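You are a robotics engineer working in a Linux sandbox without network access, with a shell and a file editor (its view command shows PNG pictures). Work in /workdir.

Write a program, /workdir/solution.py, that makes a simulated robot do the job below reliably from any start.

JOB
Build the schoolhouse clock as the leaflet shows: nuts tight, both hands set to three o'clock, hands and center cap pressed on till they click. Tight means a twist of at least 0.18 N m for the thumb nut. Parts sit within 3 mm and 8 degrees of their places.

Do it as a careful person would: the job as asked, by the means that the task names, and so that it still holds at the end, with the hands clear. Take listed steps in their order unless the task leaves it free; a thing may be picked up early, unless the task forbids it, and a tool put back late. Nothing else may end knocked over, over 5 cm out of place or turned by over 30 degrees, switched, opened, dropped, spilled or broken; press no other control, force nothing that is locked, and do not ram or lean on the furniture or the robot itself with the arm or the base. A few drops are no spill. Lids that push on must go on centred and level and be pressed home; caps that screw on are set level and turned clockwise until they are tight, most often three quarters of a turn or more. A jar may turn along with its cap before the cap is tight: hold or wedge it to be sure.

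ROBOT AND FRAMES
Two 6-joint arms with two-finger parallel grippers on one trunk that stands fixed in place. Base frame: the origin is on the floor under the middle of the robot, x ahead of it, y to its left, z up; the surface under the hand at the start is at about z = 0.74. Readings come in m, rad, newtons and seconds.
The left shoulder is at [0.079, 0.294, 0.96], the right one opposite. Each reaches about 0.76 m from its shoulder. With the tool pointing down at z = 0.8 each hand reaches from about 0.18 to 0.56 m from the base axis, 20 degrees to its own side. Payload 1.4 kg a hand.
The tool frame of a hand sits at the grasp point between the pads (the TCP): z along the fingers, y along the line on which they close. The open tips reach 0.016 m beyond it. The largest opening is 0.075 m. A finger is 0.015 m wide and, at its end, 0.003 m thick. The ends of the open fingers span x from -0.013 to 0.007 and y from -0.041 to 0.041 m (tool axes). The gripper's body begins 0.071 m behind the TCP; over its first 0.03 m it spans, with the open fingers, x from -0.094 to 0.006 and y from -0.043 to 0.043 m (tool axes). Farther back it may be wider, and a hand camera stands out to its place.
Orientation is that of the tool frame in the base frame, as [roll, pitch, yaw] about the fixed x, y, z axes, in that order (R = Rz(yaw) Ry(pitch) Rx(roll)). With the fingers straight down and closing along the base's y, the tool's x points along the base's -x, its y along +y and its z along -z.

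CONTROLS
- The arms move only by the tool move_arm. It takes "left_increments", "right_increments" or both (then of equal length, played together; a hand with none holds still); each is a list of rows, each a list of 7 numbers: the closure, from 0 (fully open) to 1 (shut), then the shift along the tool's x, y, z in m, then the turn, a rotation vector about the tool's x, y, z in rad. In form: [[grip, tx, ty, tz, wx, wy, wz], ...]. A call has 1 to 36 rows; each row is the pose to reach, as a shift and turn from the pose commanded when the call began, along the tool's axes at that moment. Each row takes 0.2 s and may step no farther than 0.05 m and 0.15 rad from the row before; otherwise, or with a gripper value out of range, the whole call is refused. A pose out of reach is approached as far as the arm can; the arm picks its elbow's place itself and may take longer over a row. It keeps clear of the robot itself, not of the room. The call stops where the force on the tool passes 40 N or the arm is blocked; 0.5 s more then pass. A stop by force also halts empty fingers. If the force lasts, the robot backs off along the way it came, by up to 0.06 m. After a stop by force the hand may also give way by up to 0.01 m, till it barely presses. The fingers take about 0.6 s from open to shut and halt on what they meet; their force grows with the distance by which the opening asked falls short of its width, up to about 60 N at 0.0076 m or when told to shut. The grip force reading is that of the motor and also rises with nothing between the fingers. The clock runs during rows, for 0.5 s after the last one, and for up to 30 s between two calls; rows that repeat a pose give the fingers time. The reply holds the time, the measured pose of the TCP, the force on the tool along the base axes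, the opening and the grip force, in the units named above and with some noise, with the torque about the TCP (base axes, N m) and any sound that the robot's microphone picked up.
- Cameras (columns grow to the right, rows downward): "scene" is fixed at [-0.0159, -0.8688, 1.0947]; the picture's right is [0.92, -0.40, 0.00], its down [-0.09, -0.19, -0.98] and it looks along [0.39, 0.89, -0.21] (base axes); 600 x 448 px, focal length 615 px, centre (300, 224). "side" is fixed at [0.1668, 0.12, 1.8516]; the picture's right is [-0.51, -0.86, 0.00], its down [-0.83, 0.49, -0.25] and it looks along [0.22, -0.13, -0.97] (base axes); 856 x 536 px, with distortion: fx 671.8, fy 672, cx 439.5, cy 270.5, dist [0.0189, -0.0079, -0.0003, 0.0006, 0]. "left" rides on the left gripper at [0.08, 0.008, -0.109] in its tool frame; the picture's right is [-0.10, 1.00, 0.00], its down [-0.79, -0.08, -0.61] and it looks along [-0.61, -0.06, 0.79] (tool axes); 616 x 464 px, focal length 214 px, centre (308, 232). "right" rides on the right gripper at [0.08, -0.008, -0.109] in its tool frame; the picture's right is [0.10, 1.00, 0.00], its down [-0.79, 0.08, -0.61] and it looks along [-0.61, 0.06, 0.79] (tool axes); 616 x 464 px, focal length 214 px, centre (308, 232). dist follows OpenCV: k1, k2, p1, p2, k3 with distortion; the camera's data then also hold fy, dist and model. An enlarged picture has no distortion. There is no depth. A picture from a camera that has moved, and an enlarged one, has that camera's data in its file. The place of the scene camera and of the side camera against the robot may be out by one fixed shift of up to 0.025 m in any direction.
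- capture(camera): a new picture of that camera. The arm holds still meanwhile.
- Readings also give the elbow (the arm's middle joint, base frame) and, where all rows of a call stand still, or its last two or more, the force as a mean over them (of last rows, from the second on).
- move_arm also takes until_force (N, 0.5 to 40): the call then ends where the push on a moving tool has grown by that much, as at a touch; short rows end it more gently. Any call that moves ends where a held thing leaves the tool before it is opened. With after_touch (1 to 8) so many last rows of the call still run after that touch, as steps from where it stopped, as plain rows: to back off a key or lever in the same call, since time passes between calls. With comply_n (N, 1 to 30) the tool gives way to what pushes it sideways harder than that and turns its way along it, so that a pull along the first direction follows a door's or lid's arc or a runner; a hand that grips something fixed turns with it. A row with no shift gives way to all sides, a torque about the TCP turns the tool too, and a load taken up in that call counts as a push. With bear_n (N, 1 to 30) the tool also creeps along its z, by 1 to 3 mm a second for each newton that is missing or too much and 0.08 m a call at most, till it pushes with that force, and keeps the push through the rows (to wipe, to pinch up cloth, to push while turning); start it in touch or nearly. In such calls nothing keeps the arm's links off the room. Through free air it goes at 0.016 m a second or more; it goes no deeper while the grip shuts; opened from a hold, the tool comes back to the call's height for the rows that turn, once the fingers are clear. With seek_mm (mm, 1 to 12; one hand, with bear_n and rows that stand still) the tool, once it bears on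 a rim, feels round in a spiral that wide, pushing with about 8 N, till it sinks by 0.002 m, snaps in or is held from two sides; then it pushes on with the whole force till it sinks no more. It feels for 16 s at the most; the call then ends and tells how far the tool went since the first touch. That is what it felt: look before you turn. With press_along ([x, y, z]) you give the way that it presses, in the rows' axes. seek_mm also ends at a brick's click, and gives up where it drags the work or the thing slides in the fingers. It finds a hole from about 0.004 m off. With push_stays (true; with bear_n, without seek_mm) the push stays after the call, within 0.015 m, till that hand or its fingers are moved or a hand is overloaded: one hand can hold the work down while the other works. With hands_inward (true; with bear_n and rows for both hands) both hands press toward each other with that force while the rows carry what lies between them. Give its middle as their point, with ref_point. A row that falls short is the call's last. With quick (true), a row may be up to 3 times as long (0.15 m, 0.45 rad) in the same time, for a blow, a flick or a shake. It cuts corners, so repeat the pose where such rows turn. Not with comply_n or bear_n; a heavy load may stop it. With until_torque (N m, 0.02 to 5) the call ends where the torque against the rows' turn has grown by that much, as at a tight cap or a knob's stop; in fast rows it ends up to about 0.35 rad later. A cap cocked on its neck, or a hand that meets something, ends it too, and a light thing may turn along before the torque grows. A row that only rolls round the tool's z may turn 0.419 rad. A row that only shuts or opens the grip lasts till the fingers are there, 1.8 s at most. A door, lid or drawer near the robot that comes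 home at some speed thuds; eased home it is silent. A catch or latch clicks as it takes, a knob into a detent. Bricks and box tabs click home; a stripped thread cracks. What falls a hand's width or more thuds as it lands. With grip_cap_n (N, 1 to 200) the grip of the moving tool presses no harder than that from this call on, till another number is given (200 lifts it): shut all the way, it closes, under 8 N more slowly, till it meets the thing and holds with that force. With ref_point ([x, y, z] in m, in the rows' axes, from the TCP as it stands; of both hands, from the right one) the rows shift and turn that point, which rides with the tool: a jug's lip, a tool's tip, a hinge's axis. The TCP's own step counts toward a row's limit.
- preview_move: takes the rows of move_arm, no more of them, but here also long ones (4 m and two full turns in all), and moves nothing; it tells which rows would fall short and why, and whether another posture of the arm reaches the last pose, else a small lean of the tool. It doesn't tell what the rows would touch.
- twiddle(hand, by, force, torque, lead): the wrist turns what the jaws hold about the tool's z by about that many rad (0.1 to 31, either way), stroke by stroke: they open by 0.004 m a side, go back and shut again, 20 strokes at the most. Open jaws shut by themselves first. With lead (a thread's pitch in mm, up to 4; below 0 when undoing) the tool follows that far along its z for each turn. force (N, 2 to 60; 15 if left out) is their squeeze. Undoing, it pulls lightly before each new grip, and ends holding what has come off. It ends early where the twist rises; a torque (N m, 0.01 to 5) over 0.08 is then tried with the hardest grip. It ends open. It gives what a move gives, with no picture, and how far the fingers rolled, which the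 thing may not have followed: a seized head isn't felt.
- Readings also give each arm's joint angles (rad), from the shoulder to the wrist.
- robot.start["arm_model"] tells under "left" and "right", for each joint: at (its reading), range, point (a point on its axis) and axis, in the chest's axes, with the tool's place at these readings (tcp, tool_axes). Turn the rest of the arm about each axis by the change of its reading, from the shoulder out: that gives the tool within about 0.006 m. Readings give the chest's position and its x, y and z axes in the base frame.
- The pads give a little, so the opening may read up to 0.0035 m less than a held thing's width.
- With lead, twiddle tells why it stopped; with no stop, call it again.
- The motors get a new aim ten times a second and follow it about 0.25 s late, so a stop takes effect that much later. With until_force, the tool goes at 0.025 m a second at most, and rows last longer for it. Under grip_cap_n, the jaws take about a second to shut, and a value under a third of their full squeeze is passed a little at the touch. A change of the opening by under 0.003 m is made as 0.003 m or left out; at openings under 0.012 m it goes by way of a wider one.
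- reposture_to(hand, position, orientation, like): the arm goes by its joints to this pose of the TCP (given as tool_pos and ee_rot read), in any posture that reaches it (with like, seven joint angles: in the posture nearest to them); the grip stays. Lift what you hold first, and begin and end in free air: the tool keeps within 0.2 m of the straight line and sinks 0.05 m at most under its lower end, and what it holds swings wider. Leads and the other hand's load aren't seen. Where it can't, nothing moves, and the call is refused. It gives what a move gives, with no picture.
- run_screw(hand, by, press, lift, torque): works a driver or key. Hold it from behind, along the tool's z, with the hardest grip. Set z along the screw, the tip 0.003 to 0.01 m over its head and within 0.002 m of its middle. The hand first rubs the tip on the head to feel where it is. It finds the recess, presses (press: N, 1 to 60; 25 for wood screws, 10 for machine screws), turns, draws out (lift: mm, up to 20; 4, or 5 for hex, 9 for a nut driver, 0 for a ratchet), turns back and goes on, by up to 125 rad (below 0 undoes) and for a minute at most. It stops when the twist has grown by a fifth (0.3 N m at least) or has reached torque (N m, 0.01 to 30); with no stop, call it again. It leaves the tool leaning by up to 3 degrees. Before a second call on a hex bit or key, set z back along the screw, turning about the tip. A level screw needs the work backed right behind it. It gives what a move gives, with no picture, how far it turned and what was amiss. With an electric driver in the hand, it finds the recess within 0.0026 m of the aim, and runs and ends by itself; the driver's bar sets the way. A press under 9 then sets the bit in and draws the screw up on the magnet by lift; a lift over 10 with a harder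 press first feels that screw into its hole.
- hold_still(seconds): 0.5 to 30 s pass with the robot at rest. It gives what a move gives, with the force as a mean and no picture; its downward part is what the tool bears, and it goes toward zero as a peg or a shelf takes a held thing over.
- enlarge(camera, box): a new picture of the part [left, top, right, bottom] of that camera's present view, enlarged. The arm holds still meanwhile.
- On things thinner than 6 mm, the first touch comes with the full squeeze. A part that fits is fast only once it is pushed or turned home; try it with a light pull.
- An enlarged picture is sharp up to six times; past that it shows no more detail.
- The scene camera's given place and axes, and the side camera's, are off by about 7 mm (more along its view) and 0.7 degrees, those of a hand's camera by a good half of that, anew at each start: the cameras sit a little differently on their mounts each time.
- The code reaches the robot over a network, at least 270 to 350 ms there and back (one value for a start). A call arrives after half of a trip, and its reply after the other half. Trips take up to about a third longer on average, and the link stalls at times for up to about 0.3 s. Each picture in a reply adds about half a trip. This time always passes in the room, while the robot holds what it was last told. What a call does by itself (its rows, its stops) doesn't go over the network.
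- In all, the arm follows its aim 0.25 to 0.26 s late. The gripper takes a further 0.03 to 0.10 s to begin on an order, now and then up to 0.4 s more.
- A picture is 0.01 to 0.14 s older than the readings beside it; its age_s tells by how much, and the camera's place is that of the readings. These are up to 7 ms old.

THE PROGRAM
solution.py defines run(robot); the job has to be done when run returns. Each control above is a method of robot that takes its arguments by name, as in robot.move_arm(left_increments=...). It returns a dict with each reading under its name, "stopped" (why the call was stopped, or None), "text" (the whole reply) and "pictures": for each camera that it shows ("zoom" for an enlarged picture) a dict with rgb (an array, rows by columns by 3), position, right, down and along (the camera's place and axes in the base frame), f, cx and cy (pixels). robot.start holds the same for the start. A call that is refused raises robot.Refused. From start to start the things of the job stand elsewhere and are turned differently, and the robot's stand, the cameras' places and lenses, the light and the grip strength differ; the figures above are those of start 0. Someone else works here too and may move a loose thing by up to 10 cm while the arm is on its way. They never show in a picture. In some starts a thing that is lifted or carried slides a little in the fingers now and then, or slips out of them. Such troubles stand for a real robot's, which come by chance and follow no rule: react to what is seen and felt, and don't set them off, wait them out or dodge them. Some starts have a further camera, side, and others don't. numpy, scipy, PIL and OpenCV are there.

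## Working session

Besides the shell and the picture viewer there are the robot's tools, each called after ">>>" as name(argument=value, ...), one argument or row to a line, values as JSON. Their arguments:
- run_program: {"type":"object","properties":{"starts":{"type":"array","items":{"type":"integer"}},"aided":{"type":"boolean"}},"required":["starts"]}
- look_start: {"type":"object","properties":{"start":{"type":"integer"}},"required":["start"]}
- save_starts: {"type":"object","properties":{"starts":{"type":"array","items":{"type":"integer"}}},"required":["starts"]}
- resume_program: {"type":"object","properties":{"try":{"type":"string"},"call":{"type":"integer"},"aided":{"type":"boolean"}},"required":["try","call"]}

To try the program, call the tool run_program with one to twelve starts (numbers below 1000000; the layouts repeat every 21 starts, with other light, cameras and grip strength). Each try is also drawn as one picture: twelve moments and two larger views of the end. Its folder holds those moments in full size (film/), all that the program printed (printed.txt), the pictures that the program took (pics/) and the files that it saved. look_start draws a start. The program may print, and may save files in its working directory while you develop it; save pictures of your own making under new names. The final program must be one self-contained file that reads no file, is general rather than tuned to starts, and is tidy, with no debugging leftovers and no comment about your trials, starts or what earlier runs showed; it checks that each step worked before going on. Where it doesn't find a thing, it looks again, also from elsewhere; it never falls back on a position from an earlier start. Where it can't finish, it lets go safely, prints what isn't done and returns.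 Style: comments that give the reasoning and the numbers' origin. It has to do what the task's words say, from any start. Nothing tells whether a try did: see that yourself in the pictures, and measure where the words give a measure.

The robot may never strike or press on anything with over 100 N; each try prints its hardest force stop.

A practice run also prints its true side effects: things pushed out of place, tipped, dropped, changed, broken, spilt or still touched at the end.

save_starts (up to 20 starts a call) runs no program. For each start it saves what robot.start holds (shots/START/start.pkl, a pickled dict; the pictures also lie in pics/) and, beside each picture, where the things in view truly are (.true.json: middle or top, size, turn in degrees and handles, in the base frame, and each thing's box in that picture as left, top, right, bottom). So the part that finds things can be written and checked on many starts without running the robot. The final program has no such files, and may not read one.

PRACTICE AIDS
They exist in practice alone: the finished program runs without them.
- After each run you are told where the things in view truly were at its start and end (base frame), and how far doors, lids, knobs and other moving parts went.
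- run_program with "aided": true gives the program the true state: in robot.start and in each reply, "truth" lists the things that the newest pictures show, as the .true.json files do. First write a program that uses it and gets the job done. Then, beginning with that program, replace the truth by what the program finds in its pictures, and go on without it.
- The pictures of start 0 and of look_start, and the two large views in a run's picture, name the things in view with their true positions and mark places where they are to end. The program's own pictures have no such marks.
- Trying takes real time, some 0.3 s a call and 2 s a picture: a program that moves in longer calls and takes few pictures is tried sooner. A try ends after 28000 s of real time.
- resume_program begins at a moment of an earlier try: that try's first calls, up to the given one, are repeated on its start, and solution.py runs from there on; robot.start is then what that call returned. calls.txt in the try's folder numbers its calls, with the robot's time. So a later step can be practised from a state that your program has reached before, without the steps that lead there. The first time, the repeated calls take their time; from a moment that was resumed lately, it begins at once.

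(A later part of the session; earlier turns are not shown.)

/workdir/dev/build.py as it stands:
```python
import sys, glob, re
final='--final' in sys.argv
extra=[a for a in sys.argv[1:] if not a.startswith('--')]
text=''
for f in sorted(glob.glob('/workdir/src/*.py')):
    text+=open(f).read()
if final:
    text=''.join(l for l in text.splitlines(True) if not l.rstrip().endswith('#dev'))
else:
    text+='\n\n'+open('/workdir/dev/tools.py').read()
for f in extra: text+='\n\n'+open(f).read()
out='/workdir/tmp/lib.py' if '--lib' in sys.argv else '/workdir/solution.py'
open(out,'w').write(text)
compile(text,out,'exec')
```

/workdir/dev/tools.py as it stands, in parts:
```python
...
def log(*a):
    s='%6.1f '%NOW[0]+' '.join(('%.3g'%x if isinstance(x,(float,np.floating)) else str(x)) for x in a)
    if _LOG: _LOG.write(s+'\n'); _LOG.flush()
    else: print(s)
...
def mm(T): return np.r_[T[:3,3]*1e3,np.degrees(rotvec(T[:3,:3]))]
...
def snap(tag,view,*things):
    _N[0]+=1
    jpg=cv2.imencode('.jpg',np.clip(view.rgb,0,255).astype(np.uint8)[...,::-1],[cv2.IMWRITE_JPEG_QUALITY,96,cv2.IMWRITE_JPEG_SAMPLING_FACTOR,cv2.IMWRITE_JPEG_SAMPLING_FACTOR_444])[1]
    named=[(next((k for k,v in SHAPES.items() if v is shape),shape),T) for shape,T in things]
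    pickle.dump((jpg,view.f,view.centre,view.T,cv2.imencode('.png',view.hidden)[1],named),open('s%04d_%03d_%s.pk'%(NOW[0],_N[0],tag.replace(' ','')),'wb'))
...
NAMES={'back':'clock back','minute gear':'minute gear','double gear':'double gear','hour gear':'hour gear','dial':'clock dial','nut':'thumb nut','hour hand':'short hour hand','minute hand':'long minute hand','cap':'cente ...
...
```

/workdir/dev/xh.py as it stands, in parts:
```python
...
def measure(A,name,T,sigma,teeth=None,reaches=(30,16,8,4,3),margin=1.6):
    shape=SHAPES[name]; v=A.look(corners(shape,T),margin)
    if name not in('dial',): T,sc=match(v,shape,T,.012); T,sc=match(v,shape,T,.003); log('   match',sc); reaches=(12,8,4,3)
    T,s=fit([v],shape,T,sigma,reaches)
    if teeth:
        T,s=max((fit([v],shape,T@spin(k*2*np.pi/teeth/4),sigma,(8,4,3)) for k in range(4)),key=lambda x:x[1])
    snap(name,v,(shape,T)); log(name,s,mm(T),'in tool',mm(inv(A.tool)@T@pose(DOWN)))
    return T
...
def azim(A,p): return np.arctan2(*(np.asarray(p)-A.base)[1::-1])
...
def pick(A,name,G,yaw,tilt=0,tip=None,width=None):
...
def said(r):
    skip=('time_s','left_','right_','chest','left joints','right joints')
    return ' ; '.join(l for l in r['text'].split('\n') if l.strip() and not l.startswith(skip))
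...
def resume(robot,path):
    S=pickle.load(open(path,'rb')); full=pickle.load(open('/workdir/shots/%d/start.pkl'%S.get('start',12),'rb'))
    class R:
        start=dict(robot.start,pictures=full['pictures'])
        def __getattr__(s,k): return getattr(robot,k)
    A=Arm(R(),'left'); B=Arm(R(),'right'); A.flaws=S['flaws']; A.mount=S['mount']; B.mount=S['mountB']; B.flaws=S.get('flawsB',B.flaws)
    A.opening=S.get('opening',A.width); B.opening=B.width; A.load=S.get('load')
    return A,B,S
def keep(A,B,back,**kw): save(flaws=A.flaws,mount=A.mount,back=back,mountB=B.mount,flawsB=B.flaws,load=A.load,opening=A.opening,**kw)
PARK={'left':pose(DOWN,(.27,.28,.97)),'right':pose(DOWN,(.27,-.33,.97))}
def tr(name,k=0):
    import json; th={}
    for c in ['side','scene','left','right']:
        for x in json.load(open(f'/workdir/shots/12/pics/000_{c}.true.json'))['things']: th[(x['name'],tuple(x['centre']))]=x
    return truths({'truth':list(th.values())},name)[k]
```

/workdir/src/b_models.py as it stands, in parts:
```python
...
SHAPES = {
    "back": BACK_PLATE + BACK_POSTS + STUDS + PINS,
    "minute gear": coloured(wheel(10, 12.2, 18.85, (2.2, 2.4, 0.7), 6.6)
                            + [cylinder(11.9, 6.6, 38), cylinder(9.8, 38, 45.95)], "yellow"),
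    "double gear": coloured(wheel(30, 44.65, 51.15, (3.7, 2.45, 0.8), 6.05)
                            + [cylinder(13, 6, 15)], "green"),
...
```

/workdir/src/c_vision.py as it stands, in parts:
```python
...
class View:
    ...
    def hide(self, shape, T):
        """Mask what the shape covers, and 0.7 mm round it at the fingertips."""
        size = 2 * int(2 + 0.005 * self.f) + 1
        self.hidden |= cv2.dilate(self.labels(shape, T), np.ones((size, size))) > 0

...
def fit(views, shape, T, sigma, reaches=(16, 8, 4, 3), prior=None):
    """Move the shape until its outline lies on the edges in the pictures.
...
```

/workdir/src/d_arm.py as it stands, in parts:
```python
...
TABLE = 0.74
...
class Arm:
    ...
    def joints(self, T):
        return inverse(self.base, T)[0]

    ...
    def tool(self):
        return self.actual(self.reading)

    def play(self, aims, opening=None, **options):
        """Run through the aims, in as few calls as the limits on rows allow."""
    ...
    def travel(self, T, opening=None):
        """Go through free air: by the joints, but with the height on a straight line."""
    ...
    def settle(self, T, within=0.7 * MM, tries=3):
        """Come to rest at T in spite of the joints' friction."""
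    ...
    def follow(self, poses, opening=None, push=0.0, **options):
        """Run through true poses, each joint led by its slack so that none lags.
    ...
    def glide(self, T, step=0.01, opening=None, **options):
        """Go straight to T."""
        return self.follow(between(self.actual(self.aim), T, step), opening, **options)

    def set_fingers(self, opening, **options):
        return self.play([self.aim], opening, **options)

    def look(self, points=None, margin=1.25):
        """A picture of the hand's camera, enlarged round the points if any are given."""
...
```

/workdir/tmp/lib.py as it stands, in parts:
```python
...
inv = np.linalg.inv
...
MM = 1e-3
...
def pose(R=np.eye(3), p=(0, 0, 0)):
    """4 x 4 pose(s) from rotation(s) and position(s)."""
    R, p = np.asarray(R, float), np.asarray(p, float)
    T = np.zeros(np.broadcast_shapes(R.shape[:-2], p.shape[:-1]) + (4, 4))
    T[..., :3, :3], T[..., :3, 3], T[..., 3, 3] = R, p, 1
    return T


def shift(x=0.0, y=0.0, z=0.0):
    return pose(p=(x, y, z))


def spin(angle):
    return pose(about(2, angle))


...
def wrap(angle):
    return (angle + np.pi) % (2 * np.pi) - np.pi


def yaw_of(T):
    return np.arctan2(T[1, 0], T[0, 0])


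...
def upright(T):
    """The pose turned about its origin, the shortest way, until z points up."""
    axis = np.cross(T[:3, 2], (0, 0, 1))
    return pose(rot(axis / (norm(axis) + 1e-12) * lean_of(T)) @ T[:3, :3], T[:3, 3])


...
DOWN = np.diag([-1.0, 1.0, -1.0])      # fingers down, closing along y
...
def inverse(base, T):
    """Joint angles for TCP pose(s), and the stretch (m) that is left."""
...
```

```bash
cd /workdir && cat dev/xh.py dev/x11.py
```

```text
LOOSE=[.02,.02,.02,.06,.06,.1]
def calibrate(A,back):
    C=Calibration(A); shape=SHAPES['back']
    for k,(dy,tilt,at) in enumerate([(0,0,(.02,0,.13)),(1.2,0,(.02,0,.12)),(-1.2,0,(.02,0,.12)),(0,.4,(.03,0,.16)),(0,0,(0,0,.09))]):
        p=apply(back,(0,.015,0)); az=np.arctan2(*(p-A.base)[1::-1])
        A.travel(vantage(p,az+dy,tilt,at))
        v=A.look(corners(shape,back),1.4 if k<2 else 1.2)
        T,s=fit([v],shape,back,LOOSE,(60,40,24,16,8,4,3) if k<3 else (24,16,8,4,3))
        snap('back',v,(shape,T)); t=time.process_time()
        b=C.add('back',T); log('back',s,mm(T),mm(b),A.flaws*1e3,time.process_time()-t); back=upright(b); back[2,3]=TABLE
    return C,back
def measure(A,name,T,sigma,teeth=None,reaches=(30,16,8,4,3),margin=1.6):
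    shape=SHAPES[name]; v=A.look(corners(shape,T),margin)
    if name not in('dial',): T,sc=match(v,shape,T,.012); T,sc=match(v,shape,T,.003); log('   match',sc); reaches=(12,8,4,3)
    T,s=fit([v],shape,T,sigma,reaches)
    if teeth:
        T,s=max((fit([v],shape,T@spin(k*2*np.pi/teeth/4),sigma,(8,4,3)) for k in range(4)),key=lambda x:x[1])
    snap(name,v,(shape,T)); log(name,s,mm(T),'in tool',mm(inv(A.tool)@T@pose(DOWN)))
    return T
def see_back(A,back):
    shape=SHAPES['back']; v=A.look()
    if A.load: v.hide(A.load[0],A.tool@A.load[1])
    T,s=fit([v],shape,back,[.003]*3+[.02]*3,(8,4,3,2))
    snap('back',v,(shape,T)); log('back',s,mm(T)); return T

GR={'minute gear':(20,12,10),'double gear':(7.5,14,30),'hour gear':(9,21,32),'dial':(6,50,None),'nut':(2.5,26,None),'hour hand':(2.5,27,None),'minute hand':(2.5,20,None),'cap':(2.5,17,None)}
def azim(A,p): return np.arctan2(*(np.asarray(p)-A.base)[1::-1])
def home(A,T,step=.01,within=1.0*MM,tries=3,**kw):
    for k in range(tries):
        A.glide(T,step,**kw)
        e=A.tool[:3,3]-T[:3,3]; log('   home',e*1e3)
        if norm(e)<within: break
        A.aim=A.reading
def pick(A,name,G,yaw,tilt=0,tip=None,width=None):
    t,w,teeth=GR[name]; tip=t if tip is None else tip; w=width or w
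    R=tool_axes(yaw,tilt); drop=TIP_Z*np.cos(tilt)+.0065*np.sin(tilt)
    def at(G,up=0): return pose(R,[G[0,3],G[1,3],G[2,3]+tip*MM+drop+up])
    A.travel(at(G,.06),min(.075,w*MM+.022)); log('stretch',inverse(A.base,A.reading)[1]*1e3,A.joints(A.reading))
    ys=.3 if teeth else (.1 if name in('dial','hour hand','minute hand') else .001)
    G=measure(A,name,G,[.01,.01,.001,.005,.005,ys],teeth,(60,30,16,8,4),2.4)
    G=measure(A,name,G,[.01,.01,.003,.005,.005,ys],teeth)
    A.settle(at(G,.012),tries=1)
    G=measure(A,name,G,[.003,.003,.003,.005,.005,ys],teeth,(16,8,4,3))
    home(A,at(G),within=1.5*MM)
    H=inv(A.tool)@G; H[1,3]=0
    A.set_fingers(0); log('grip',A.width,A.reply['left_grip_force'],said(A.reply))
    A.glide(shift(z=.085)@A.tool,.02)
    H=inv(A.tool)@measure(A,name,A.tool@H,[.002,.0005,.002,.01,.03,ys],teeth,(16,8,4,3)); A.load=(SHAPES[name],H)
    return H
def put(A,xy,yaw,tilt=0):
    H=A.load[1]; R=tool_axes(yaw,tilt)
    at=lambda up: pose(R,np.r_[xy,TABLE+up]-R@H[:3,3])
    A.travel(at(.08)); A.glide(at(.005)); A.glide(at(-.002),.003); G=upright(A.tool@H); G[2,3]=TABLE
    A.set_fingers(A.width+.016); A.load=None; A.glide(shift(z=.08)@A.tool,.02)
    return G
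def said(r):
    skip=('time_s','left_','right_','chest','left joints','right joints')
    return ' ; '.join(l for l in r['text'].split('\n') if l.strip() and not l.startswith(skip))
def save(**kw): pickle.dump(kw,open('state.pkl','wb'))
def insert(A,name,back,xy,entry,final,yaw,release=True):
    H=A.load[1]; R=tool_axes(yaw); teeth=GR[name][2]
    def goal(z): return pose(R,apply(back,np.r_[xy,z]*MM)-R@H[:3,3])
    def show(tag):
        b=see_back(A,back); P=inv(b)@A.tool@H
        log('>>',tag,'part on back',mm(P)-[*xy,0,0,0,0],A.reply['left_ft_force'],said(A.reply)); return b,P[2,3]*1e3
    A.travel(goal(max(entry+15,80))); log('stretch',inverse(A.base,A.reading)[1]*1e3,A.joints(A.reading)); back,z=show('above')
    A.settle(goal(entry+10),tries=2); back,z=show('settled')
    A.glide(goal(entry+2.5),.004); back,z=show('near')
    A.glide(goal(entry-5),.003); back,z=show('in?')
    if z>entry-2:
        A.play([A.aim]*3,bear_n=8,seek_mm=4); back,z=show('seek')
        H=inv(A.tool)@measure(A,name,A.tool@H,[.002,.0005,.002,.01,.06,.3],teeth); A.load=(A.load[0],H)
    A.glide(goal(final+8),.006); back,z=show('low')
    A.glide(goal(final-2),.003); back,z=show('down')
    if z>final+2.5:
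        T=A.aim
        for a in (.1,.2,-.1,-.2,0):
            A.play([T@spin(a)]*2); back,z=show('wiggle')
            if z<final+1.5: break
    if not release: return back
    A.set_fingers(A.width+.008); A.load=None; A.glide(shift(z=.07)@A.tool,.02)
    b=see_back(A,back); G=measure(A,name,b@shift(*np.r_[xy,final]*MM),[.001,.001,.005,.01,.01,.3],teeth); log('RESULT',name,mm(inv(b)@G))
    return b

def resume(robot,path):
    S=pickle.load(open(path,'rb')); full=pickle.load(open('/workdir/shots/%d/start.pkl'%S.get('start',12),'rb'))
    class R:
        start=dict(robot.start,pictures=full['pictures'])
        def __getattr__(s,k): return getattr(robot,k)
    A=Arm(R(),'left'); B=Arm(R(),'right'); A.flaws=S['flaws']; A.mount=S['mount']; B.mount=S['mountB']; B.flaws=S.get('flawsB',B.flaws)
    A.opening=S.get('opening',A.width); B.opening=B.width; A.load=S.get('load')
    return A,B,S
def keep(A,B,back,**kw): save(flaws=A.flaws,mount=A.mount,back=back,mountB=B.mount,flawsB=B.flaws,load=A.load,opening=A.opening,**kw)
PARK={'left':pose(DOWN,(.27,.28,.97)),'right':pose(DOWN,(.27,-.33,.97))}
def tr(name,k=0):
    import json; th={}
    for c in ['side','scene','left','right']:
        for x in json.load(open(f'/workdir/shots/12/pics/000_{c}.true.json'))['things']: th[(x['name'],tuple(x['centre']))]=x
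    return truths({'truth':list(th.values())},name)[k]
def press(A,name,st,entry,final,turn):
    H=A.load[1]
    def goal(z): return st['back']@shift(z=z*MM)@spin(turn)@inv(H)
    def show(tag,again=False):
        v=A.look(); v.hide(A.load[0],A.tool@H); D,s=fit([v],SHAPES['dial'],st['back']@shift(z=.024),[.006]*2+[.002,.005,.005,.1],(30,20,12,8,4,3,2)); st['back']=b=D@shift(z=-.024); P=inv(b)@A.tool@H
        snap(tag,v,(SHAPES['dial'],D))
        log('>>',tag,s,mm(P),A.width,A.reply[A.side+'_ft_force'],said(A.reply),[(t['yaw'],t['tilt'],t['foot_top_z'][0]) for t in A.reply.get('truth',[]) if t['name']==NAMES[name]]); return P[2,3]*1e3
    A.travel(goal(85)); log('stretch',inverse(A.base,A.reading)[1]*1e3,A.joints(A.reading)); show('above')
    A.settle(goal(72),tries=2); show('settled')
    A.glide(goal(entry+2.5),.004); show('near')
    A.glide(goal(entry-2),.003); z=show('on')
    for push in (4,8,12,16,20,24,28):
        A.follow([goal(min(z,entry)-1)],push=push); z=show('push %d'%push)
        if z<final+.5: break
    A.follow([A.tool]); A.set_fingers(A.width+.012); A.glide(shift(z=.06)@A.tool); show('after'); A.load=None
    G=measure(A,name,st['back']@shift(z=final*MM)@spin(turn),[.001,.001,.005,.01,.01,.1]); log('RESULT',mm(inv(st['back'])@G))
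def run(robot):
    A,B,S=resume(robot,'/workdir/runs/018_start12/state.pkl'); st={'back':upright(S['back'])}; st['back'][2,3]=TABLE; B.load=S['loadB']; B.opening=0
    press(B,'hour hand',st,45,36.5,0)
    B.travel(PARK['right'])
    G=tr('minute hand'); pick(A,'minute hand',G,yaw_of(G)-np.pi/2-.7); log('back',np.degrees(yaw_of(st['back'])))
    press(A,'minute hand',st,54,46,np.pi/2)
    A.travel(PARK['left'])
    G=tr('cap'); pick(B,'cap',G,azim(B,G[:3,3])+.7)
    H=B.load[1]; press(B,'cap',st,61.2,54.5,wrap(azim(B,st['back'][:3,3])+1.3+np.pi+yaw_of(pose(DOWN)@H)-np.pi-yaw_of(st['back'])))
    keep(A,B,st['back'])
```

View /workdir/start0/pics/000_side.png

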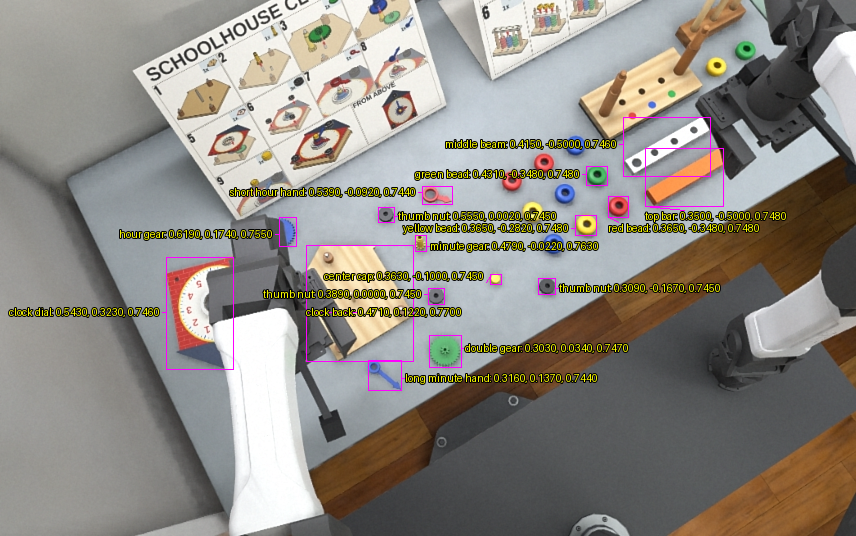

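```bash
cd /workdir && ls runs runs/020_start12 && cat runs/020_start12/log.txt | cut -c1-220 && cat runs/020_start12/calls.txt | tail -5; cat dev/x10.py
```

```text
runs:
003_start5
004_start5
005_start9
006_start0
006_start10
007_start15
008_start12
009_start12
010_start12
011_start12
012_start12
013_start12
014_start12
015_start12
016_start12
017_start12
018_start12
019_start12
020_start12

runs/020_start12:
calls.txt
film
film.png
log.txt
pics
play.txt
printed.txt
s0626_001_above.pk
s0634_002_settled.pk
s0637_003_near.pk
s0639_004_on.pk
s0641_005_push4.pk
s0643_006_push8.pk
s0644_007_push12.pk
s0646_008_push16.pk
s0648_009_push20.pk
s0650_010_push24.pk
s0651_011_push28.pk
s0657_012_after.pk
s0657_013_hourhand.pk
s0665_014_minutehand.pk
s0665_015_minutehand.pk
s0670_016_minutehand.pk
s0676_017_minutehand.pk
s0682_018_above.pk
s0690_019_settled.pk
s0692_020_near.pk
s0694_021_on.pk
s0696_022_push4.pk
s0697_023_push8.pk
s0699_024_push12.pk
s0701_025_push16.pk
s0703_026_push20.pk
s0705_027_push24.pk
s0707_028_push28.pk
s0713_029_after.pk
s0713_030_minutehand.pk
s0722_031_cap.pk
s0722_032_cap.pk
s0726_033_cap.pk
s0734_034_cap.pk
s0738_035_above.pk
s0746_036_settled.pk
s0748_037_near.pk
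s0750_038_on.pk
s0752_039_push4.pk
s0753_040_push8.pk
s0755_041_push12.pk
s0757_042_push16.pk
s0759_043_push20.pk
s0760_044_push24.pk
s0766_045_after.pk
s0766_046_cap.pk
solution.py
state.pkl
 626.6 stretch 25.7 [ 0.67  1.02  0.87  1.25 -0.05 -0.45]
 626.6 >> above 0.818 [-3.38 -4.82 77.45 -0.27  1.27 -1.22] 0.0258 [2.9, 1.5, 0.1]  [(15.0, 1, 0.816)]
 634.4 >> settled 0.788 [ 2.71  2.45 76.88  0.42 -0.51  0.07] 0.0258 [-3.9, -2.5, -0.2]  [(17.0, 1, 0.816)]
 637.5 >> near 0.783 [-2.25 -0.53 44.9   0.11  0.37  0.38] 0.0258 [-2.4, -1.2, 2.1]  [(17.0, 0, 0.785)]
 639.5 >> on 0.782 [-2.1  -0.51 44.86  0.11  0.35  0.15] 0.0258 [2.0, 2.5, 3.2]  [(17.0, 0, 0.785)]
 641.3 >> push 4 0.78 [-2.04 -0.52 44.84  0.1   0.2   0.02] 0.0258 [3.3, 2.8, 5.2]  [(17.0, 0, 0.785)]
 643.1 >> push 8 0.773 [-1.95 -0.58 44.75  0.14  0.21  0.07] 0.0258 [-2.7, -2.2, 8.3]  [(17.0, 0, 0.785)]
 644.9 >> push 12 0.76 [-1.9  -0.59 44.67  0.18  0.13  0.08] 0.0258 [-3.1, -2.8, 12.3]  [(17.0, 1, 0.785)]
 646.6 >> push 16 0.782 [-2.62 -0.81 43.3   0.2   0.28  0.08] 0.0258 [-2.5, -3.3, 15.3]  [(17.0, 9, 0.782)]
 648.3 >> push 20 0.762 [-2.66 -0.69 42.81  0.01  0.63  0.03] 0.0258 [1.4, 1.3, 20.7]  [(17.0, 12, 0.781)]
 650.0 >> push 24 0.768 [-2.72 -0.58 42.62 -0.1   0.85  0.02] 0.0258 [-0.6, -1.9, 24.5]  [(17.0, 12, 0.78)]
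 651.7 >> push 28 0.749 [-2.82 -0.51 41.87 -0.11  0.99 -0.03] 0.0258 [0.9, -0.3, 28.7]  [(17.0, 14, 0.78)]
 657.6 >> after 0.858 [-6.87 -0.73 93.13 -0.22  1.33  0.41] 0.0378 [2.8, 3.8, -0.5]  [(16.0, 15, 0.78)]
 657.6    match 0.331
 657.6 hour hand 0.5 [407.13  -4.49 782.2   -0.62  -0.1   17.04] in tool [-6.3   0.79 71.07 -0.28 -0.92 -0.3 ]
 657.6 RESULT [-1.15 -0.45 40.93 -0.11 -0.06 -0.54]
 665.6 stretch 291 [-0.07  0.02  2.48  0.6  -0.01 -0.54]
 665.6    match 0.757
 665.6 minute hand 0.976 [234.75 311.19 739.63   0.02  -0.02  94.04] in tool [   9.75   -5.05   83.88   -0.22    0.31 -129.85]
 665.6    match 0.8
 665.6 minute hand 0.96 [234.78 311.14 739.57   0.09  -0.05  93.98] in tool [   9.71   -5.08   83.94   -0.29    0.31 -129.79]
 670.4    match 0.782
 670.4 minute hand 0.946 [234.59 310.38 739.6    0.21  -0.1   93.97] in tool [  -2.75    0.15   32.48   -0.16   -0.06 -130.42]
 672.3    home [-2.83  0.01  0.87]
 673.5    home [ 1.28 -0.47  0.3 ]
 674.7 grip 0.0182 50.2 
 676.8    match 0.57
 676.8 minute hand 0.908 [238.11 311.41 825.18  -0.49  -0.55  99.16] in tool [   2.55   -0.11   18.25   -0.93    0.64 -135.05]
 676.8 back 17.6
 682.3 stretch 19.4 [-0.69  1.03  0.79  1.24 -0.01  0.23]
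 682.3 >> above 0.583 [ 6.83  2.63 91.33 -1.43 -0.   90.42] 0.0182 [-4.1, 4.6, -0.3]  [(17.0, 2, 0.83)]
 690.0 >> settled 0.614 [ 0.04 -0.35 71.78  0.28 -0.12 90.1 ] 0.0182 [1.3, -1.0, -1.3]  [(17.0, 0, 0.811)]
 692.3 >> near 0.602 [-0.25 -0.14 55.9  -0.22 -0.   90.06] 0.0182 [-1.5, 2.6, -0.9]  [(17.0, 1, 0.794)]
 694.2 >> on 0.605 [ 0.25 -1.   55.31 -0.46 -0.01 90.15] 0.0182 [-1.6, 0.9, -0.2]  [(17.0, 2, 0.794)]
 696.0 >> push 4 0.599 [ 0.28 -0.9  53.38 -0.71 -0.   90.03] 0.0182 [1.7, -1.3, 2.9]  [(17.0, 2, 0.792)]
 697.8 >> push 8 0.64 [ 0.24 -0.78 53.35 -0.75 -0.01 90.2 ] 0.0182 [4.1, -2.6, 8.4]  [(17.0, 2, 0.792)]
 699.7 >> push 12 0.62 [ 0.31 -0.9  53.3  -0.45 -0.14 90.21] 0.0182 [-5.4, 3.4, 10.1]  [(17.0, 2, 0.792)]
 701.7 >> push 16 0.636 [ 0.24 -0.72 53.26 -0.55 -0.12 90.26] 0.0182 [3.3, -3.0, 17.0]  [(17.0, 2, 0.792)]
 703.5 >> push 20 0.606 [ 0.38 -0.73 53.25 -0.31 -0.11 90.15] 0.0182 [-3.5, 1.7, 18.1]  [(17.0, 1, 0.792)]
 705.3 >> push 24 0.645 [ 0.26 -0.78 53.21 -0.26 -0.31 90.2 ] 0.0182 [1.4, -1.4, 23.2]  [(17.0, 1, 0.792)]
 707.0 >> push 28 0.631 [ 0.46 -0.95 53.17  0.21 -0.36 90.11] 0.0182 [-0.8, 0.8, 27.1]  [(17.0, 1, 0.792)]
 713.2 >> after 0.574 [ -0.56  -4.04 119.75  -2.18   0.15  90.69] 0.0302 [-3.2, 3.0, 0.1]  [(20.0, 23, 0.771)]
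 713.2    match 0.655
 713.2 minute hand 0.596 [408.68 -10.29 785.54   0.37   0.58 110.3 ] in tool [   6.34    2.79   92.95   -3.39    1.3  -137.51]
 713.2 RESULT [ 1.42 -1.86 44.96 -0.01 -0.05 93.21]
 722.0 stretch 44.3 [ 0.13  0.95  1.08  1.1  -0.05  0.59]
 722.0    match 0.903
 722.0 cap 1 [ 501.32 -259.82  738.6     0.02   -0.02   36.  ] in tool [-3.95 10.77 81.5  -0.24 -0.05  8.13]
 722.0    match 0.926
 722.0 cap 1 [ 501.34 -259.7   738.31    0.03   -0.     36.  ] in tool [-4.04 10.84 81.79 -0.25 -0.04  8.13]
 726.8    match 0.924
 726.8 cap 0.939 [ 501.86 -259.56  738.59    0.04    0.1    36.  ] in tool [-1.91 -0.   27.89 -0.18 -0.28  8.53]
 728.5    home [-1.7  -0.9   0.93]
 729.8    home [1.68 0.09 1.8 ]
 731.0    home [ 0.2  -0.41 -0.48]
 732.4 grip 0.0157 0 
 734.5    match 0.695
 734.5 cap 0.887 [ 501.66 -258.24  818.11   -0.06    1.24   36.11] in tool [-0.62  0.16 19.12 -0.14  0.56  8.36]
 738.6 stretch 49.4 [ 0.78  0.88  1.12  1.14 -0.03  1.15]
 738.6 >> above 0.831 [-3.   -5.56 77.78  0.27  1.42 87.84] 0.0157 [1.9, 1.4, 0.2]  [(105.0, 1, 0.818)]
 746.4 >> settled 0.846 [ 2.29  1.85 74.43 -0.12  0.06 89.23] 0.0157 [1.6, 0.8, 0.9]  [(106.0, 1, 0.815)]
 748.5 >> near 0.827 [-0.88 -0.76 62.77  0.14  0.37 89.08] 0.0157 [-0.7, -1.2, -0.7]  [(106.0, 1, 0.803)]
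 750.4 >> on 0.864 [ 0.16 -1.8  61.5  -0.24  0.37 88.97] 0.0157 [-2.0, -2.0, -0.1]  [(106.0, 0, 0.802)]
 752.1 >> push 4 0.848 [-0.14 -1.45 60.2   0.07  0.3  88.95] 0.0157 [1.6, 1.8, 4.8]  [(106.0, 1, 0.801)]
 753.8 >> push 8 0.852 [-0.05 -1.45 60.22  0.13  0.26 88.94] 0.0157 [2.0, 1.2, 8.4]  [(106.0, 1, 0.801)]
 755.6 >> push 12 0.859 [-0.07 -1.47 60.14  0.14  0.09 88.94] 0.0157 [2.0, 3.1, 12.1]  [(106.0, 1, 0.801)]
 757.3 >> push 16 0.828 [ 0.02 -1.55 60.06  0.2  -0.07 88.92] 0.0157 [-1.7, -2.2, 15.2]  [(106.0, 2, 0.8)]
 759.0 >> push 20 0.833 [-0.08 -1.9  59.7   0.33 -0.34 88.87] 0.0157 [-2.0, -1.1, 18.6]  [(105.0, 4, 0.8)]
 760.8 >> push 24 0.814 [ 0.89  0.02 53.88  0.8  -0.43 88.8 ] 0.0157 [1.2, -0.9, 9.3]  [(100.0, 19, 0.795)]
 766.6 >> after 0.887 [ -0.25   0.49 109.23   0.32  -0.53  89.12] 0.0277 [-3.3, -2.9, -0.6]  [(97.0, 0, 0.796)]
 766.6    match 0.927
 766.6 cap 0.975 [407.07  -3.34 797.71   0.51  -0.25 105.3 ] in tool [ 0.99 -0.34 71.48 -0.33  1.03  9.88]
 766.6 RESULT [ 0.68 -0.03 56.86  0.08 -0.02 87.59]
503 762.9 s move_arm
504 764.2 s move_arm
505 766.6 s move_arm
506 766.9 s capture
507 767.3 s enlarge
def run(robot):
    A,B,S=resume(robot,'/workdir/runs/016_start12/state.pkl'); st={'back':upright(S['back'])}; st['back'][2,3]=TABLE-.0005; A.opening=0; H=S['load'][1]
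    xy=POSTS[0]
    def goal(z,roll):
        p=apply(st['back'],np.r_[xy,z]*MM); return pose(tool_axes(azim(A,p)+roll),p+(0,0,TIP_Z))
    def show(tag,z=32):
        v=A.look(); v.hide(SHAPES['nut'],st['back']@shift(*np.r_[xy,z]*MM)); D,s=fit([v],SHAPES['dial'],st['back']@shift(z=.0245),[.006]*2+[.0005,.002,.002,.1],(20,12,8,4,3,2)); b=D@shift(z=-.0245); P=inv(b)@A.tool@shift(z=TIP_Z)
        snap(tag,v,(SHAPES['dial'],D)); st['back']=b
        N=np.eye(4)
        r=robot.capture(camera='scene') if 0 else None
        log('>>',tag,s,'lag',(A.joints(A.reading)-A.joints(A.aim))[5]*1e3,'back',np.degrees(yaw_of(b)),'roll',A.joints(A.reading)[5],A.width,A.reply['left_ft_force'],A.reply['left_wrist_torque'][2],said(A.reply),[(t['yaw'],t['foot_top_z'][0]) for t in A.reply.get('truth',[]) if t['name']=='thumb nut' and t['centre'][2]>.76]); return N[2,3]*1e3
    z=28; B.flaws=S['flawsB']
    A.set_fingers(.042); A.glide(goal(45,-1.7)); A.settle(goal(45,-1.7),tries=1)
    A.follow([goal(z+5,r) for r in np.arange(-1.7,1.85,.32)],quick=True); show('back',z)
    p=apply(st['back'],(-.058,-.04,.028)); R=tool_axes(azim(B,p),.6); T=pose(R,p-R@(.006,0,TIP_Z))
    B.travel(shift(z=.06)@T,0); B.glide(T); B.follow([T]*3,push=[5,10,14]); log('holder',mm(inv(T)@B.tool),B.reply['right_ft_force'],said(B.reply)); A.note(B.reply)
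    A.glide(goal(z+4,1.82)); A.set_fingers(0,grip_cap_n=200); T=A.tool; show('shut')
    for k in range(1,28):
        A.follow([T@spin(.08*k)]); show('turn')
        if A.reply['left_wrist_torque'][2]>1.2: break
```

```bash
cd /workdir && cat > dev/x12.py <<'EOF'
def press(A,name,st,entry,final,turn,off=(0,0)):
    H=A.load[1]
    def goal(z): return st['back']@shift(off[0]*MM,off[1]*MM,z*MM)@spin(turn)@inv(H)
    def show(tag,again=False):
        v=A.look(); v.hide(A.load[0],A.tool@H); D,s=fit([v],SHAPES['dial'],st['back']@shift(z=.024),[.006]*2+[.002,.005,.005,.1],(30,20,12,8,4,3,2)); st['back']=b=D@shift(z=-.024); P=inv(b)@A.tool@H
        snap(tag,v,(SHAPES['dial'],D))
        log('>>',tag,s,mm(P),A.width,A.reply[A.side+'_ft_force'],said(A.reply),[(t['yaw'],t['tilt'],t['foot_top_z'][0]) for t in A.reply.get('truth',[]) if t['name']==NAMES[name]],'back',mm(b)[[0,1,5]]); return P[2,3]*1e3
    A.travel(goal(85)); log('stretch',inverse(A.base,A.reading)[1]*1e3,A.joints(A.reading)); show('above')
    A.settle(goal(72),tries=2); show('settled')
    A.glide(goal(entry+2.5),.004); show('near')
    A.play([A.aim]*3,bear_n=12,seek_mm=4); A.aim=A.reading; z=show('seek')
    for push in (12,16,20,24,28,32):
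        A.follow([goal(z-1)],push=push); z=show('push %d'%push)
    A.follow([A.tool]); A.set_fingers(A.width+.012); A.glide(shift(z=.06)@A.tool); show('after'); A.load=None
    G=measure(A,name,st['back']@shift(z=final*MM)@spin(turn),[.001,.001,.005,.01,.01,.1]); log('RESULT',mm(inv(st['back'])@G))
def run(robot):
    A,B,S=resume(robot,'/workdir/runs/018_start12/state.pkl'); st={'back':upright(S['back'])}; st['back'][2,3]=TABLE; B.load=S['loadB']; B.opening=0
    press(B,'hour hand',st,45,36.5,0)
    B.travel(PARK['right'])
    G=tr('minute hand'); pick(A,'minute hand',G,yaw_of(G)-np.pi/2-.7); log('back',np.degrees(yaw_of(st['back'])))
    press(A,'minute hand',st,54,46,np.pi/2)
    A.travel(PARK['left'])
    G=tr('cap'); pick(B,'cap',G,azim(B,G[:3,3])+.7)
    H=B.load[1]; press(B,'cap',st,61.2,54.5,wrap(azim(B,st['back'][:3,3])+1.3+np.pi+yaw_of(pose(DOWN)@H)-np.pi-yaw_of(st['back'])))
    keep(A,B,st['back'])
EOF
python3 dev/build.py dev/xh.py dev/x12.py
```

```text
(no output)
```

>>> resume_program(
  try="018_start12",
  call=402,
  aided=true,
)

```text
start 12: the program ran to its end; ended at 814 s after 100 calls; force stops 1, the hardest at 43 N; side effects: clock dial is still touched; picture: runs/021_start12/film.png
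truly, at the start (base frame, m): clock back middle [0.46, 0.066, 0.77], turned 85.0 degrees; minute gear middle [0.31, 0.107, 0.763], turned 84.0 degrees; double gear middle [0.26, 0.011, 0.747], turned 131.0 degrees; hour gear middle [0.527, -0.179, 0.755], turned -43.0 degrees; clock dial middle [0.403, 0.308, 0.746], turned 20.0 degrees; thumb nut middle [0.342, -0.076, 0.745], turned 39.0 degrees; thumb nut middle [0.564, -0.07, 0.745], turned 64.0 degrees; thumb nut middle [0.377, -0.19, 0.745], turned 69.0 degrees; short hour hand middle [0.284, -0.204, 0.744], turned 65.0 degrees; long minute hand middle [0.244, 0.332, 0.744], turned 4.0 degrees; center cap middle [0.507, -0.267, 0.745], turned 36.0 degrees; blue bead middle [0.315, -0.266, 0.748], turned -90.0 degrees; yellow bead middle [0.381, -0.266, 0.748], turned -90.0 degrees; red bead middle [0.447, -0.266, 0.748], turned -90.0 degrees; yellow bead middle [0.315, -0.332, 0.748], turned -90.0 degrees; blue bead middle [0.381, -0.332, 0.748], turned -90.0 degrees
truly, at the end (base frame, m): clock back middle [0.41, -0.072, 0.827], turned 86.0 degrees; minute gear middle [0.431, -0.074, 0.827], turned -148.0 degrees; hour gear middle [0.431, -0.074, 0.826], turned -147.0 degrees; clock dial middle [0.411, -0.073, 0.827], turned 86.0 degrees; thumb nut middle [0.347, -0.068, 0.832], turned 110.0 degrees; thumb nut middle [0.566, -0.052, 0.745], turned 28.0 degrees; thumb nut middle [0.377, -0.19, 0.745], turned 69.0 degrees; short hour hand middle [0.425, -0.064, 0.838], turned 120.0 degrees; long minute hand middle [0.399, 0.017, 0.744], turned 26.0 degrees; center cap middle [0.505, -0.269, 0.745], turned 38.0 degrees; red bead middle [0.444, -0.267, 0.748], turned -95.0 degrees; yellow bead middle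 [0.381, -0.266, 0.748], turned -90.0 degrees; blue bead middle [0.315, -0.266, 0.748], turned -90.0 degrees; red bead middle [0.447, -0.332, 0.748], turned -90.0 degrees; blue bead middle [0.381, -0.332, 0.748], turned -90.0 degrees; yellow bead middle [0.315, -0.332, 0.748], turned -90.0 degrees
```

```bash
cd /workdir && cut -c1-420 runs/021_start12/log.txt
```

```text
 626.6 stretch 27 [ 0.67  1.01  0.89  1.24 -0.05 -0.45]
 626.6 >> above 0.76 [-4.48 -5.74 75.27 -0.35  1.46 -1.24] 0.0258 [4.3, 2.7, -0.1]  [(15.0, 1, 0.814)] back [407.28  -2.67  17.68]
 634.4 >> settled 0.779 [ 2.14  2.13 78.48  0.27 -0.5   0.11] 0.0258 [-1.6, -0.7, -0.1]  [(17.0, 1, 0.818)] back [407.67  -3.33  17.56]
 637.5 >> near 0.77 [-1.8  -1.   46.52 -0.    0.45  0.24] 0.0258 [-3.3, -2.1, 1.3]  [(17.0, 0, 0.786)] back [407.51  -3.88  17.52]
 656.1 >> seek 0.749 [ 2.06  0.95 44.9   0.93 -1.12  0.15] 0.0258 [2.9, 1.6, 10.8] the right tool went since the first touch: [-0.0001, 0.0003, -0.0001] [(17.0, 1, 0.784)] back [407.88  -3.85  17.37]
 657.9 >> push 12 0.755 [ 2.81  0.44 44.28  0.38 -0.28 -0.11] 0.0258 [-1.9, -2.3, 20.2]  [(17.0, 2, 0.783)] back [406.28  -3.22  17.65]
 659.6 >> push 16 0.764 [ 2.88  0.35 43.8   0.44 -0.22 -0.13] 0.0258 [-0.8, -0.4, 24.6]  [(17.0, 4, 0.782)] back [405.72  -2.81  17.68]
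 661.5 >> push 20 0.759 [ 3.04  0.44 42.83  0.27 -0.24 -0.27] 0.026 [1.5, 2.3, 28.3]  [(17.0, 6, 0.779)] back [404.78  -4.51  17.74]
 663.2 >> push 24 0.757 [-0.83 -0.23 26.92  0.12  0.65  0.13] 0.0255 [-1.7, -1.1, 27.7] heard: snap [(25.0, 0, 0.777)] back [406.32  -4.34  17.51]
 664.9 >> push 28 0.754 [-0.86 -0.22 26.73  0.23  0.69  0.12] 0.0255 [-2.1, -0.8, 36.0]  [(25.0, 0, 0.776)] back [404.24  -6.89  17.41]
 666.5 >> push 32 0.748 [-0.93 -0.34 27.36  0.4   1.6  -0.13] 0.0255 [1.7, 1.9, 4.1] stops so far: 1, the hardest at 43 N ; stopped in row 2 (right hand): the force on the tool passed its limit at 43 N (the readings are from after the stop); the commanded pose is now the measured one [(25.0, 0, 0.777)] back [404.56  -4.83  17.61]
 676.5 >> after 0.747 [-2.26  0.04 28.26 -0.06  1.97 -0.23] 0.0277 [3.0, 1.5, -2.4] stops so far: 1, the hardest at 43 N [(20.0, 1, 0.811)] back [403.82  -8.58  17.66]
 676.5    match 0.183
 676.5 hour hand 0.848 [403.97  -7.78 813.85  -0.91   0.62  21.12] in tool [-1.98  0.12 10.02 -0.38 -1.15 -4.95]
 676.5 RESULT [ 0.15  0.07 37.16  0.21  0.35  3.46]
 684.5 stretch 291 [-0.08  0.04  2.48  0.58 -0.01 -0.53]
 684.5    match 0.757
 684.5 minute hand 0.968 [234.7  310.33 739.75   0.02  -0.03  93.81] in tool [  11.99   -4.65   79.74   -0.29    0.29 -129.56]
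 684.5    match 0.818
 684.5 minute hand 0.944 [234.68 310.34 739.83   0.07  -0.03  93.76] in tool [  12.01   -4.65   79.67   -0.35    0.3  -129.51]
 689.3    match 0.799
 689.3 minute hand 0.952 [234.55 310.21 740.2    0.16  -0.08  93.93] in tool [  -0.08    0.52   29.6    -0.12   -0.16 -130.15]
 691.2    home [-0.96  0.48  0.43]
 692.5 grip 0.0185 50.2 stops so far: 1, the hardest at 43 N
 694.5    match 0.514
 694.5 minute hand 0.957 [232.55 311.47 825.06   0.49  -0.14 100.75] in tool [   1.35   -0.12   19.09   -0.91    0.47 -136.55]
 694.5 back 17.7
 700.2 stretch 11.5 [-0.7   1.03  0.66  1.37 -0.02  0.21]
 700.2 >> above 0 [ 2.55  1.35 89.47 -0.62  0.09 89.99] 0.0185 [-3.4, 4.1, -0.7] stops so far: 1, the hardest at 43 N [(17.0, 2, 0.863)] back [403.82  -8.58  17.66]
 707.9 >> settled 0 [ 0.33 -1.09 77.66 -0.74  0.34 89.87] 0.0185 [-3.4, 4.1, -1.7] stops so far: 1, the hardest at 43 N [(17.0, 2, 0.852)] back [403.82  -8.58  17.66]
 710.6 >> near 0 [ 0.19  1.53 54.42  0.49 -0.08 90.42] 0.0185 [-3.5, 2.1, -0.5] stops so far: 1, the hardest at 43 N [(17.0, 1, 0.829)] back [403.82  -8.58  17.66]
 724.0 >> seek 0 [  3.68  -4.4  -21.36  -0.26   0.05  90.29] 0.0182 [-1.5, 1.9, 1.1] stops so far: 1, the hardest at 43 N [(17.0, 1, 0.753)] back [403.82  -8.58  17.66]
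 725.9 >> push 12 0 [ -0.7   22.63 -42.25   0.92  -0.78  88.05] 0.0185 [3.1, -3.0, 9.2] stops so far: 1, the hardest at 43 N [(17.0, 0, 0.74)] back [411.17 -25.84  19.75]
 727.6 >> push 16 0 [  1.5   23.02 -45.2    4.18  -2.24  87.84] 0.0185 [-1.8, 3.7, 17.7] stops so far: 1, the hardest at 43 N [(18.0, 0, 0.74)] back [408.73 -28.73  21.34]
 729.4 >> push 20 0 [ -0.71  25.07 -46.32   3.82  -2.58  86.66] 0.0185 [-0.2, 3.3, 23.0] stops so far: 1, the hardest at 43 N [(19.0, 1, 0.74)] back [411.85 -29.46  23.72]
 731.2 >> push 24 0 [  5.36  21.71 -47.16   4.86  -3.45  85.  ] 0.0182 [0.4, 1.2, 27.9] stops so far: 1, the hardest at 43 N [(21.0, 1, 0.74)] back [406.07 -28.39  27.53]
 733.0 >> push 28 0.0182 [  5.05  21.33 -48.64   4.    -3.79  90.32] 0.0185 [1.5, 1.9, 31.4] stops so far: 1, the hardest at 43 N [(25.0, 1, 0.74)] back [402.74 -26.96  25.93]
 734.7 >> push 32 0.0263 [  2.74  19.24 -52.01   3.9   -3.51  90.52] 0.0185 [3.7, -0.1, 33.3] stops so far: 1, the hardest at 43 N [(25.0, 1, 0.74)] back [401.33 -22.86  25.33]
 741.0 >> after 0 [ 4.69 19.22 11.34  3.47 -3.11 90.54] 0.0305 [1.5, -1.5, -0.3] stops so far: 1, the hardest at 43 N [(25.0, 0, 0.74)] back [401.33 -22.86  25.33]
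 741.0    match 0.169
 741.0 minute hand 0.1 [380.34 -16.06 829.82  -0.6    1.19 115.33] in tool [  14.17  -16.94  -19.94    4.16    2.18 -135.94]
 741.0 RESULT [-16.55  14.27  49.99   0.02  -0.01  90.  ]
 749.6 stretch 45.7 [ 0.13  0.98  1.09  1.06 -0.05  0.58]
 749.6    match -0.3
 749.6 cap 0 [ 535.82 -264.32  740.      0.      0.     36.  ] in tool [-25.26 -16.71  64.25  -0.22  -0.34   7.68]
 749.6    match 0.526
 749.6 cap 0.278 [ 536.08 -235.38  741.46    0.      0.01   36.  ] in tool [-45.42   4.03  62.59  -0.23  -0.34   7.68]
 754.5    match 0.541
 754.5 cap 0.269 [ 554.62 -222.52  741.68   -0.01    0.01   36.  ] in tool [-37.79   3.38  52.16  -1.84  -2.5    8.34]
 757.1    home [-12.74 -16.56  32.05]
 758.2    home [-11.68 -15.72  32.28]
 759.4    home [-11.37 -15.12  31.97]
 761.1 grip 0.0258 0.1 stops so far: 1, the hardest at 43 N
 763.2    match 0.561
 763.2 cap 0.3 [ 563.48 -204.34  747.98    1.97   -3.7    38.58] in tool [-34.4    3.53  47.23  -1.44  -2.67   7.4 ]
 767.7 stretch 82.3 [ 0.73  0.75  1.39  0.93 -0.03  1.22]
 767.7 >> above 0.547 [-14.8   34.52   5.41   4.04  -5.94 102.38] 0.0258 [1.9, 2.3, -2.3] stops so far: 1, the hardest at 43 N [(38.0, 0, 0.74)] back [416.12 -34.92   5.15]
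 776.1 >> settled 0.12 [ 0.42 -2.97 73.06  0.25 -0.25 74.06] 0.0258 [-2.0, -2.7, -3.8] stops so far: 1, the hardest at 43 N [(38.0, 0, 0.74)] back [416.31 -31.99  11.62]
 778.2 >> near 0.0737 [-1.69 -0.32 63.96  0.2  -0.1  79.59] 0.0258 [0.4, 0.5, -3.5] stops so far: 1, the hardest at 43 N [(38.0, 0, 0.74)] back [417.45 -30.35  12.79]
 791.6 >> seek 0.0485 [  3.37  -7.54 -10.58  -0.04  -0.8   73.54] 0.0258 [0.2, 1.0, -2.5] stops so far: 1, the hardest at 43 N [(38.0, 0, 0.74)] back [416.17 -28.51  19.12]
 793.4 >> push 12 0 [-10.58   0.94 -33.58   3.31   1.44  70.96] 0.0255 [1.8, 1.2, 2.9] stops so far: 1, the hardest at 43 N [(38.0, 0, 0.74)] back [415.6  -29.7   27.67]
 795.4 >> push 16 0.0336 [-11.03   1.62 -35.98   2.87   1.    76.44] 0.0255 [-1.2, -1.1, 16.0] stops so far: 1, the hardest at 43 N [(38.0, 0, 0.74)] back [415.96 -31.42  29.  ]
 797.1 >> push 20 0.0375 [-15.2    2.44 -36.87   2.96   1.09  77.53] 0.0255 [-1.1, -1.2, 19.5] stops so far: 1, the hardest at 43 N [(38.0, 0, 0.74)] back [419.3  -31.69  29.1 ]
 798.8 >> push 24 0 [-16.47   0.82 -37.46   3.6    1.72  77.22] 0.0255 [-4.4, -1.7, 25.5] stops so far: 1, the hardest at 43 N [(38.0, 0, 0.74)] back [419.19 -30.96  30.75]
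 800.5 >> push 28 0 [-17.03   2.38 -39.53   4.11   2.34  76.92] 0.0255 [-2.7, -1.5, 28.2] stops so far: 1, the hardest at 43 N [(38.0, 0, 0.74)] back [417.49 -32.77  32.18]
 802.2 >> push 32 0 [-21.94   2.73 -42.68   4.11   2.33  79.81] 0.0255 [-1.3, -0.2, 32.1] stops so far: 1, the hardest at 43 N [(38.0, 0, 0.74)] back [418.8  -32.11  30.49]
 812.9 >> after 0.0731 [-14.79   3.77  22.     2.68   2.32  73.39] 0.0286 [-0.2, 0.2, -3.0] stops so far: 1, the hardest at 43 N [(38.0, 0, 0.74)] back [419.54 -40.    36.29]
 812.9    match 0.059
 812.9 cap 0 [434.95 -43.18 830.2   -0.77   1.14 117.09] in tool [-20.69 -22.32  14.37   2.03  -2.57   0.1 ]
 812.9 RESULT [  9.94 -12.59  54.5    0.     0.    80.79]
```

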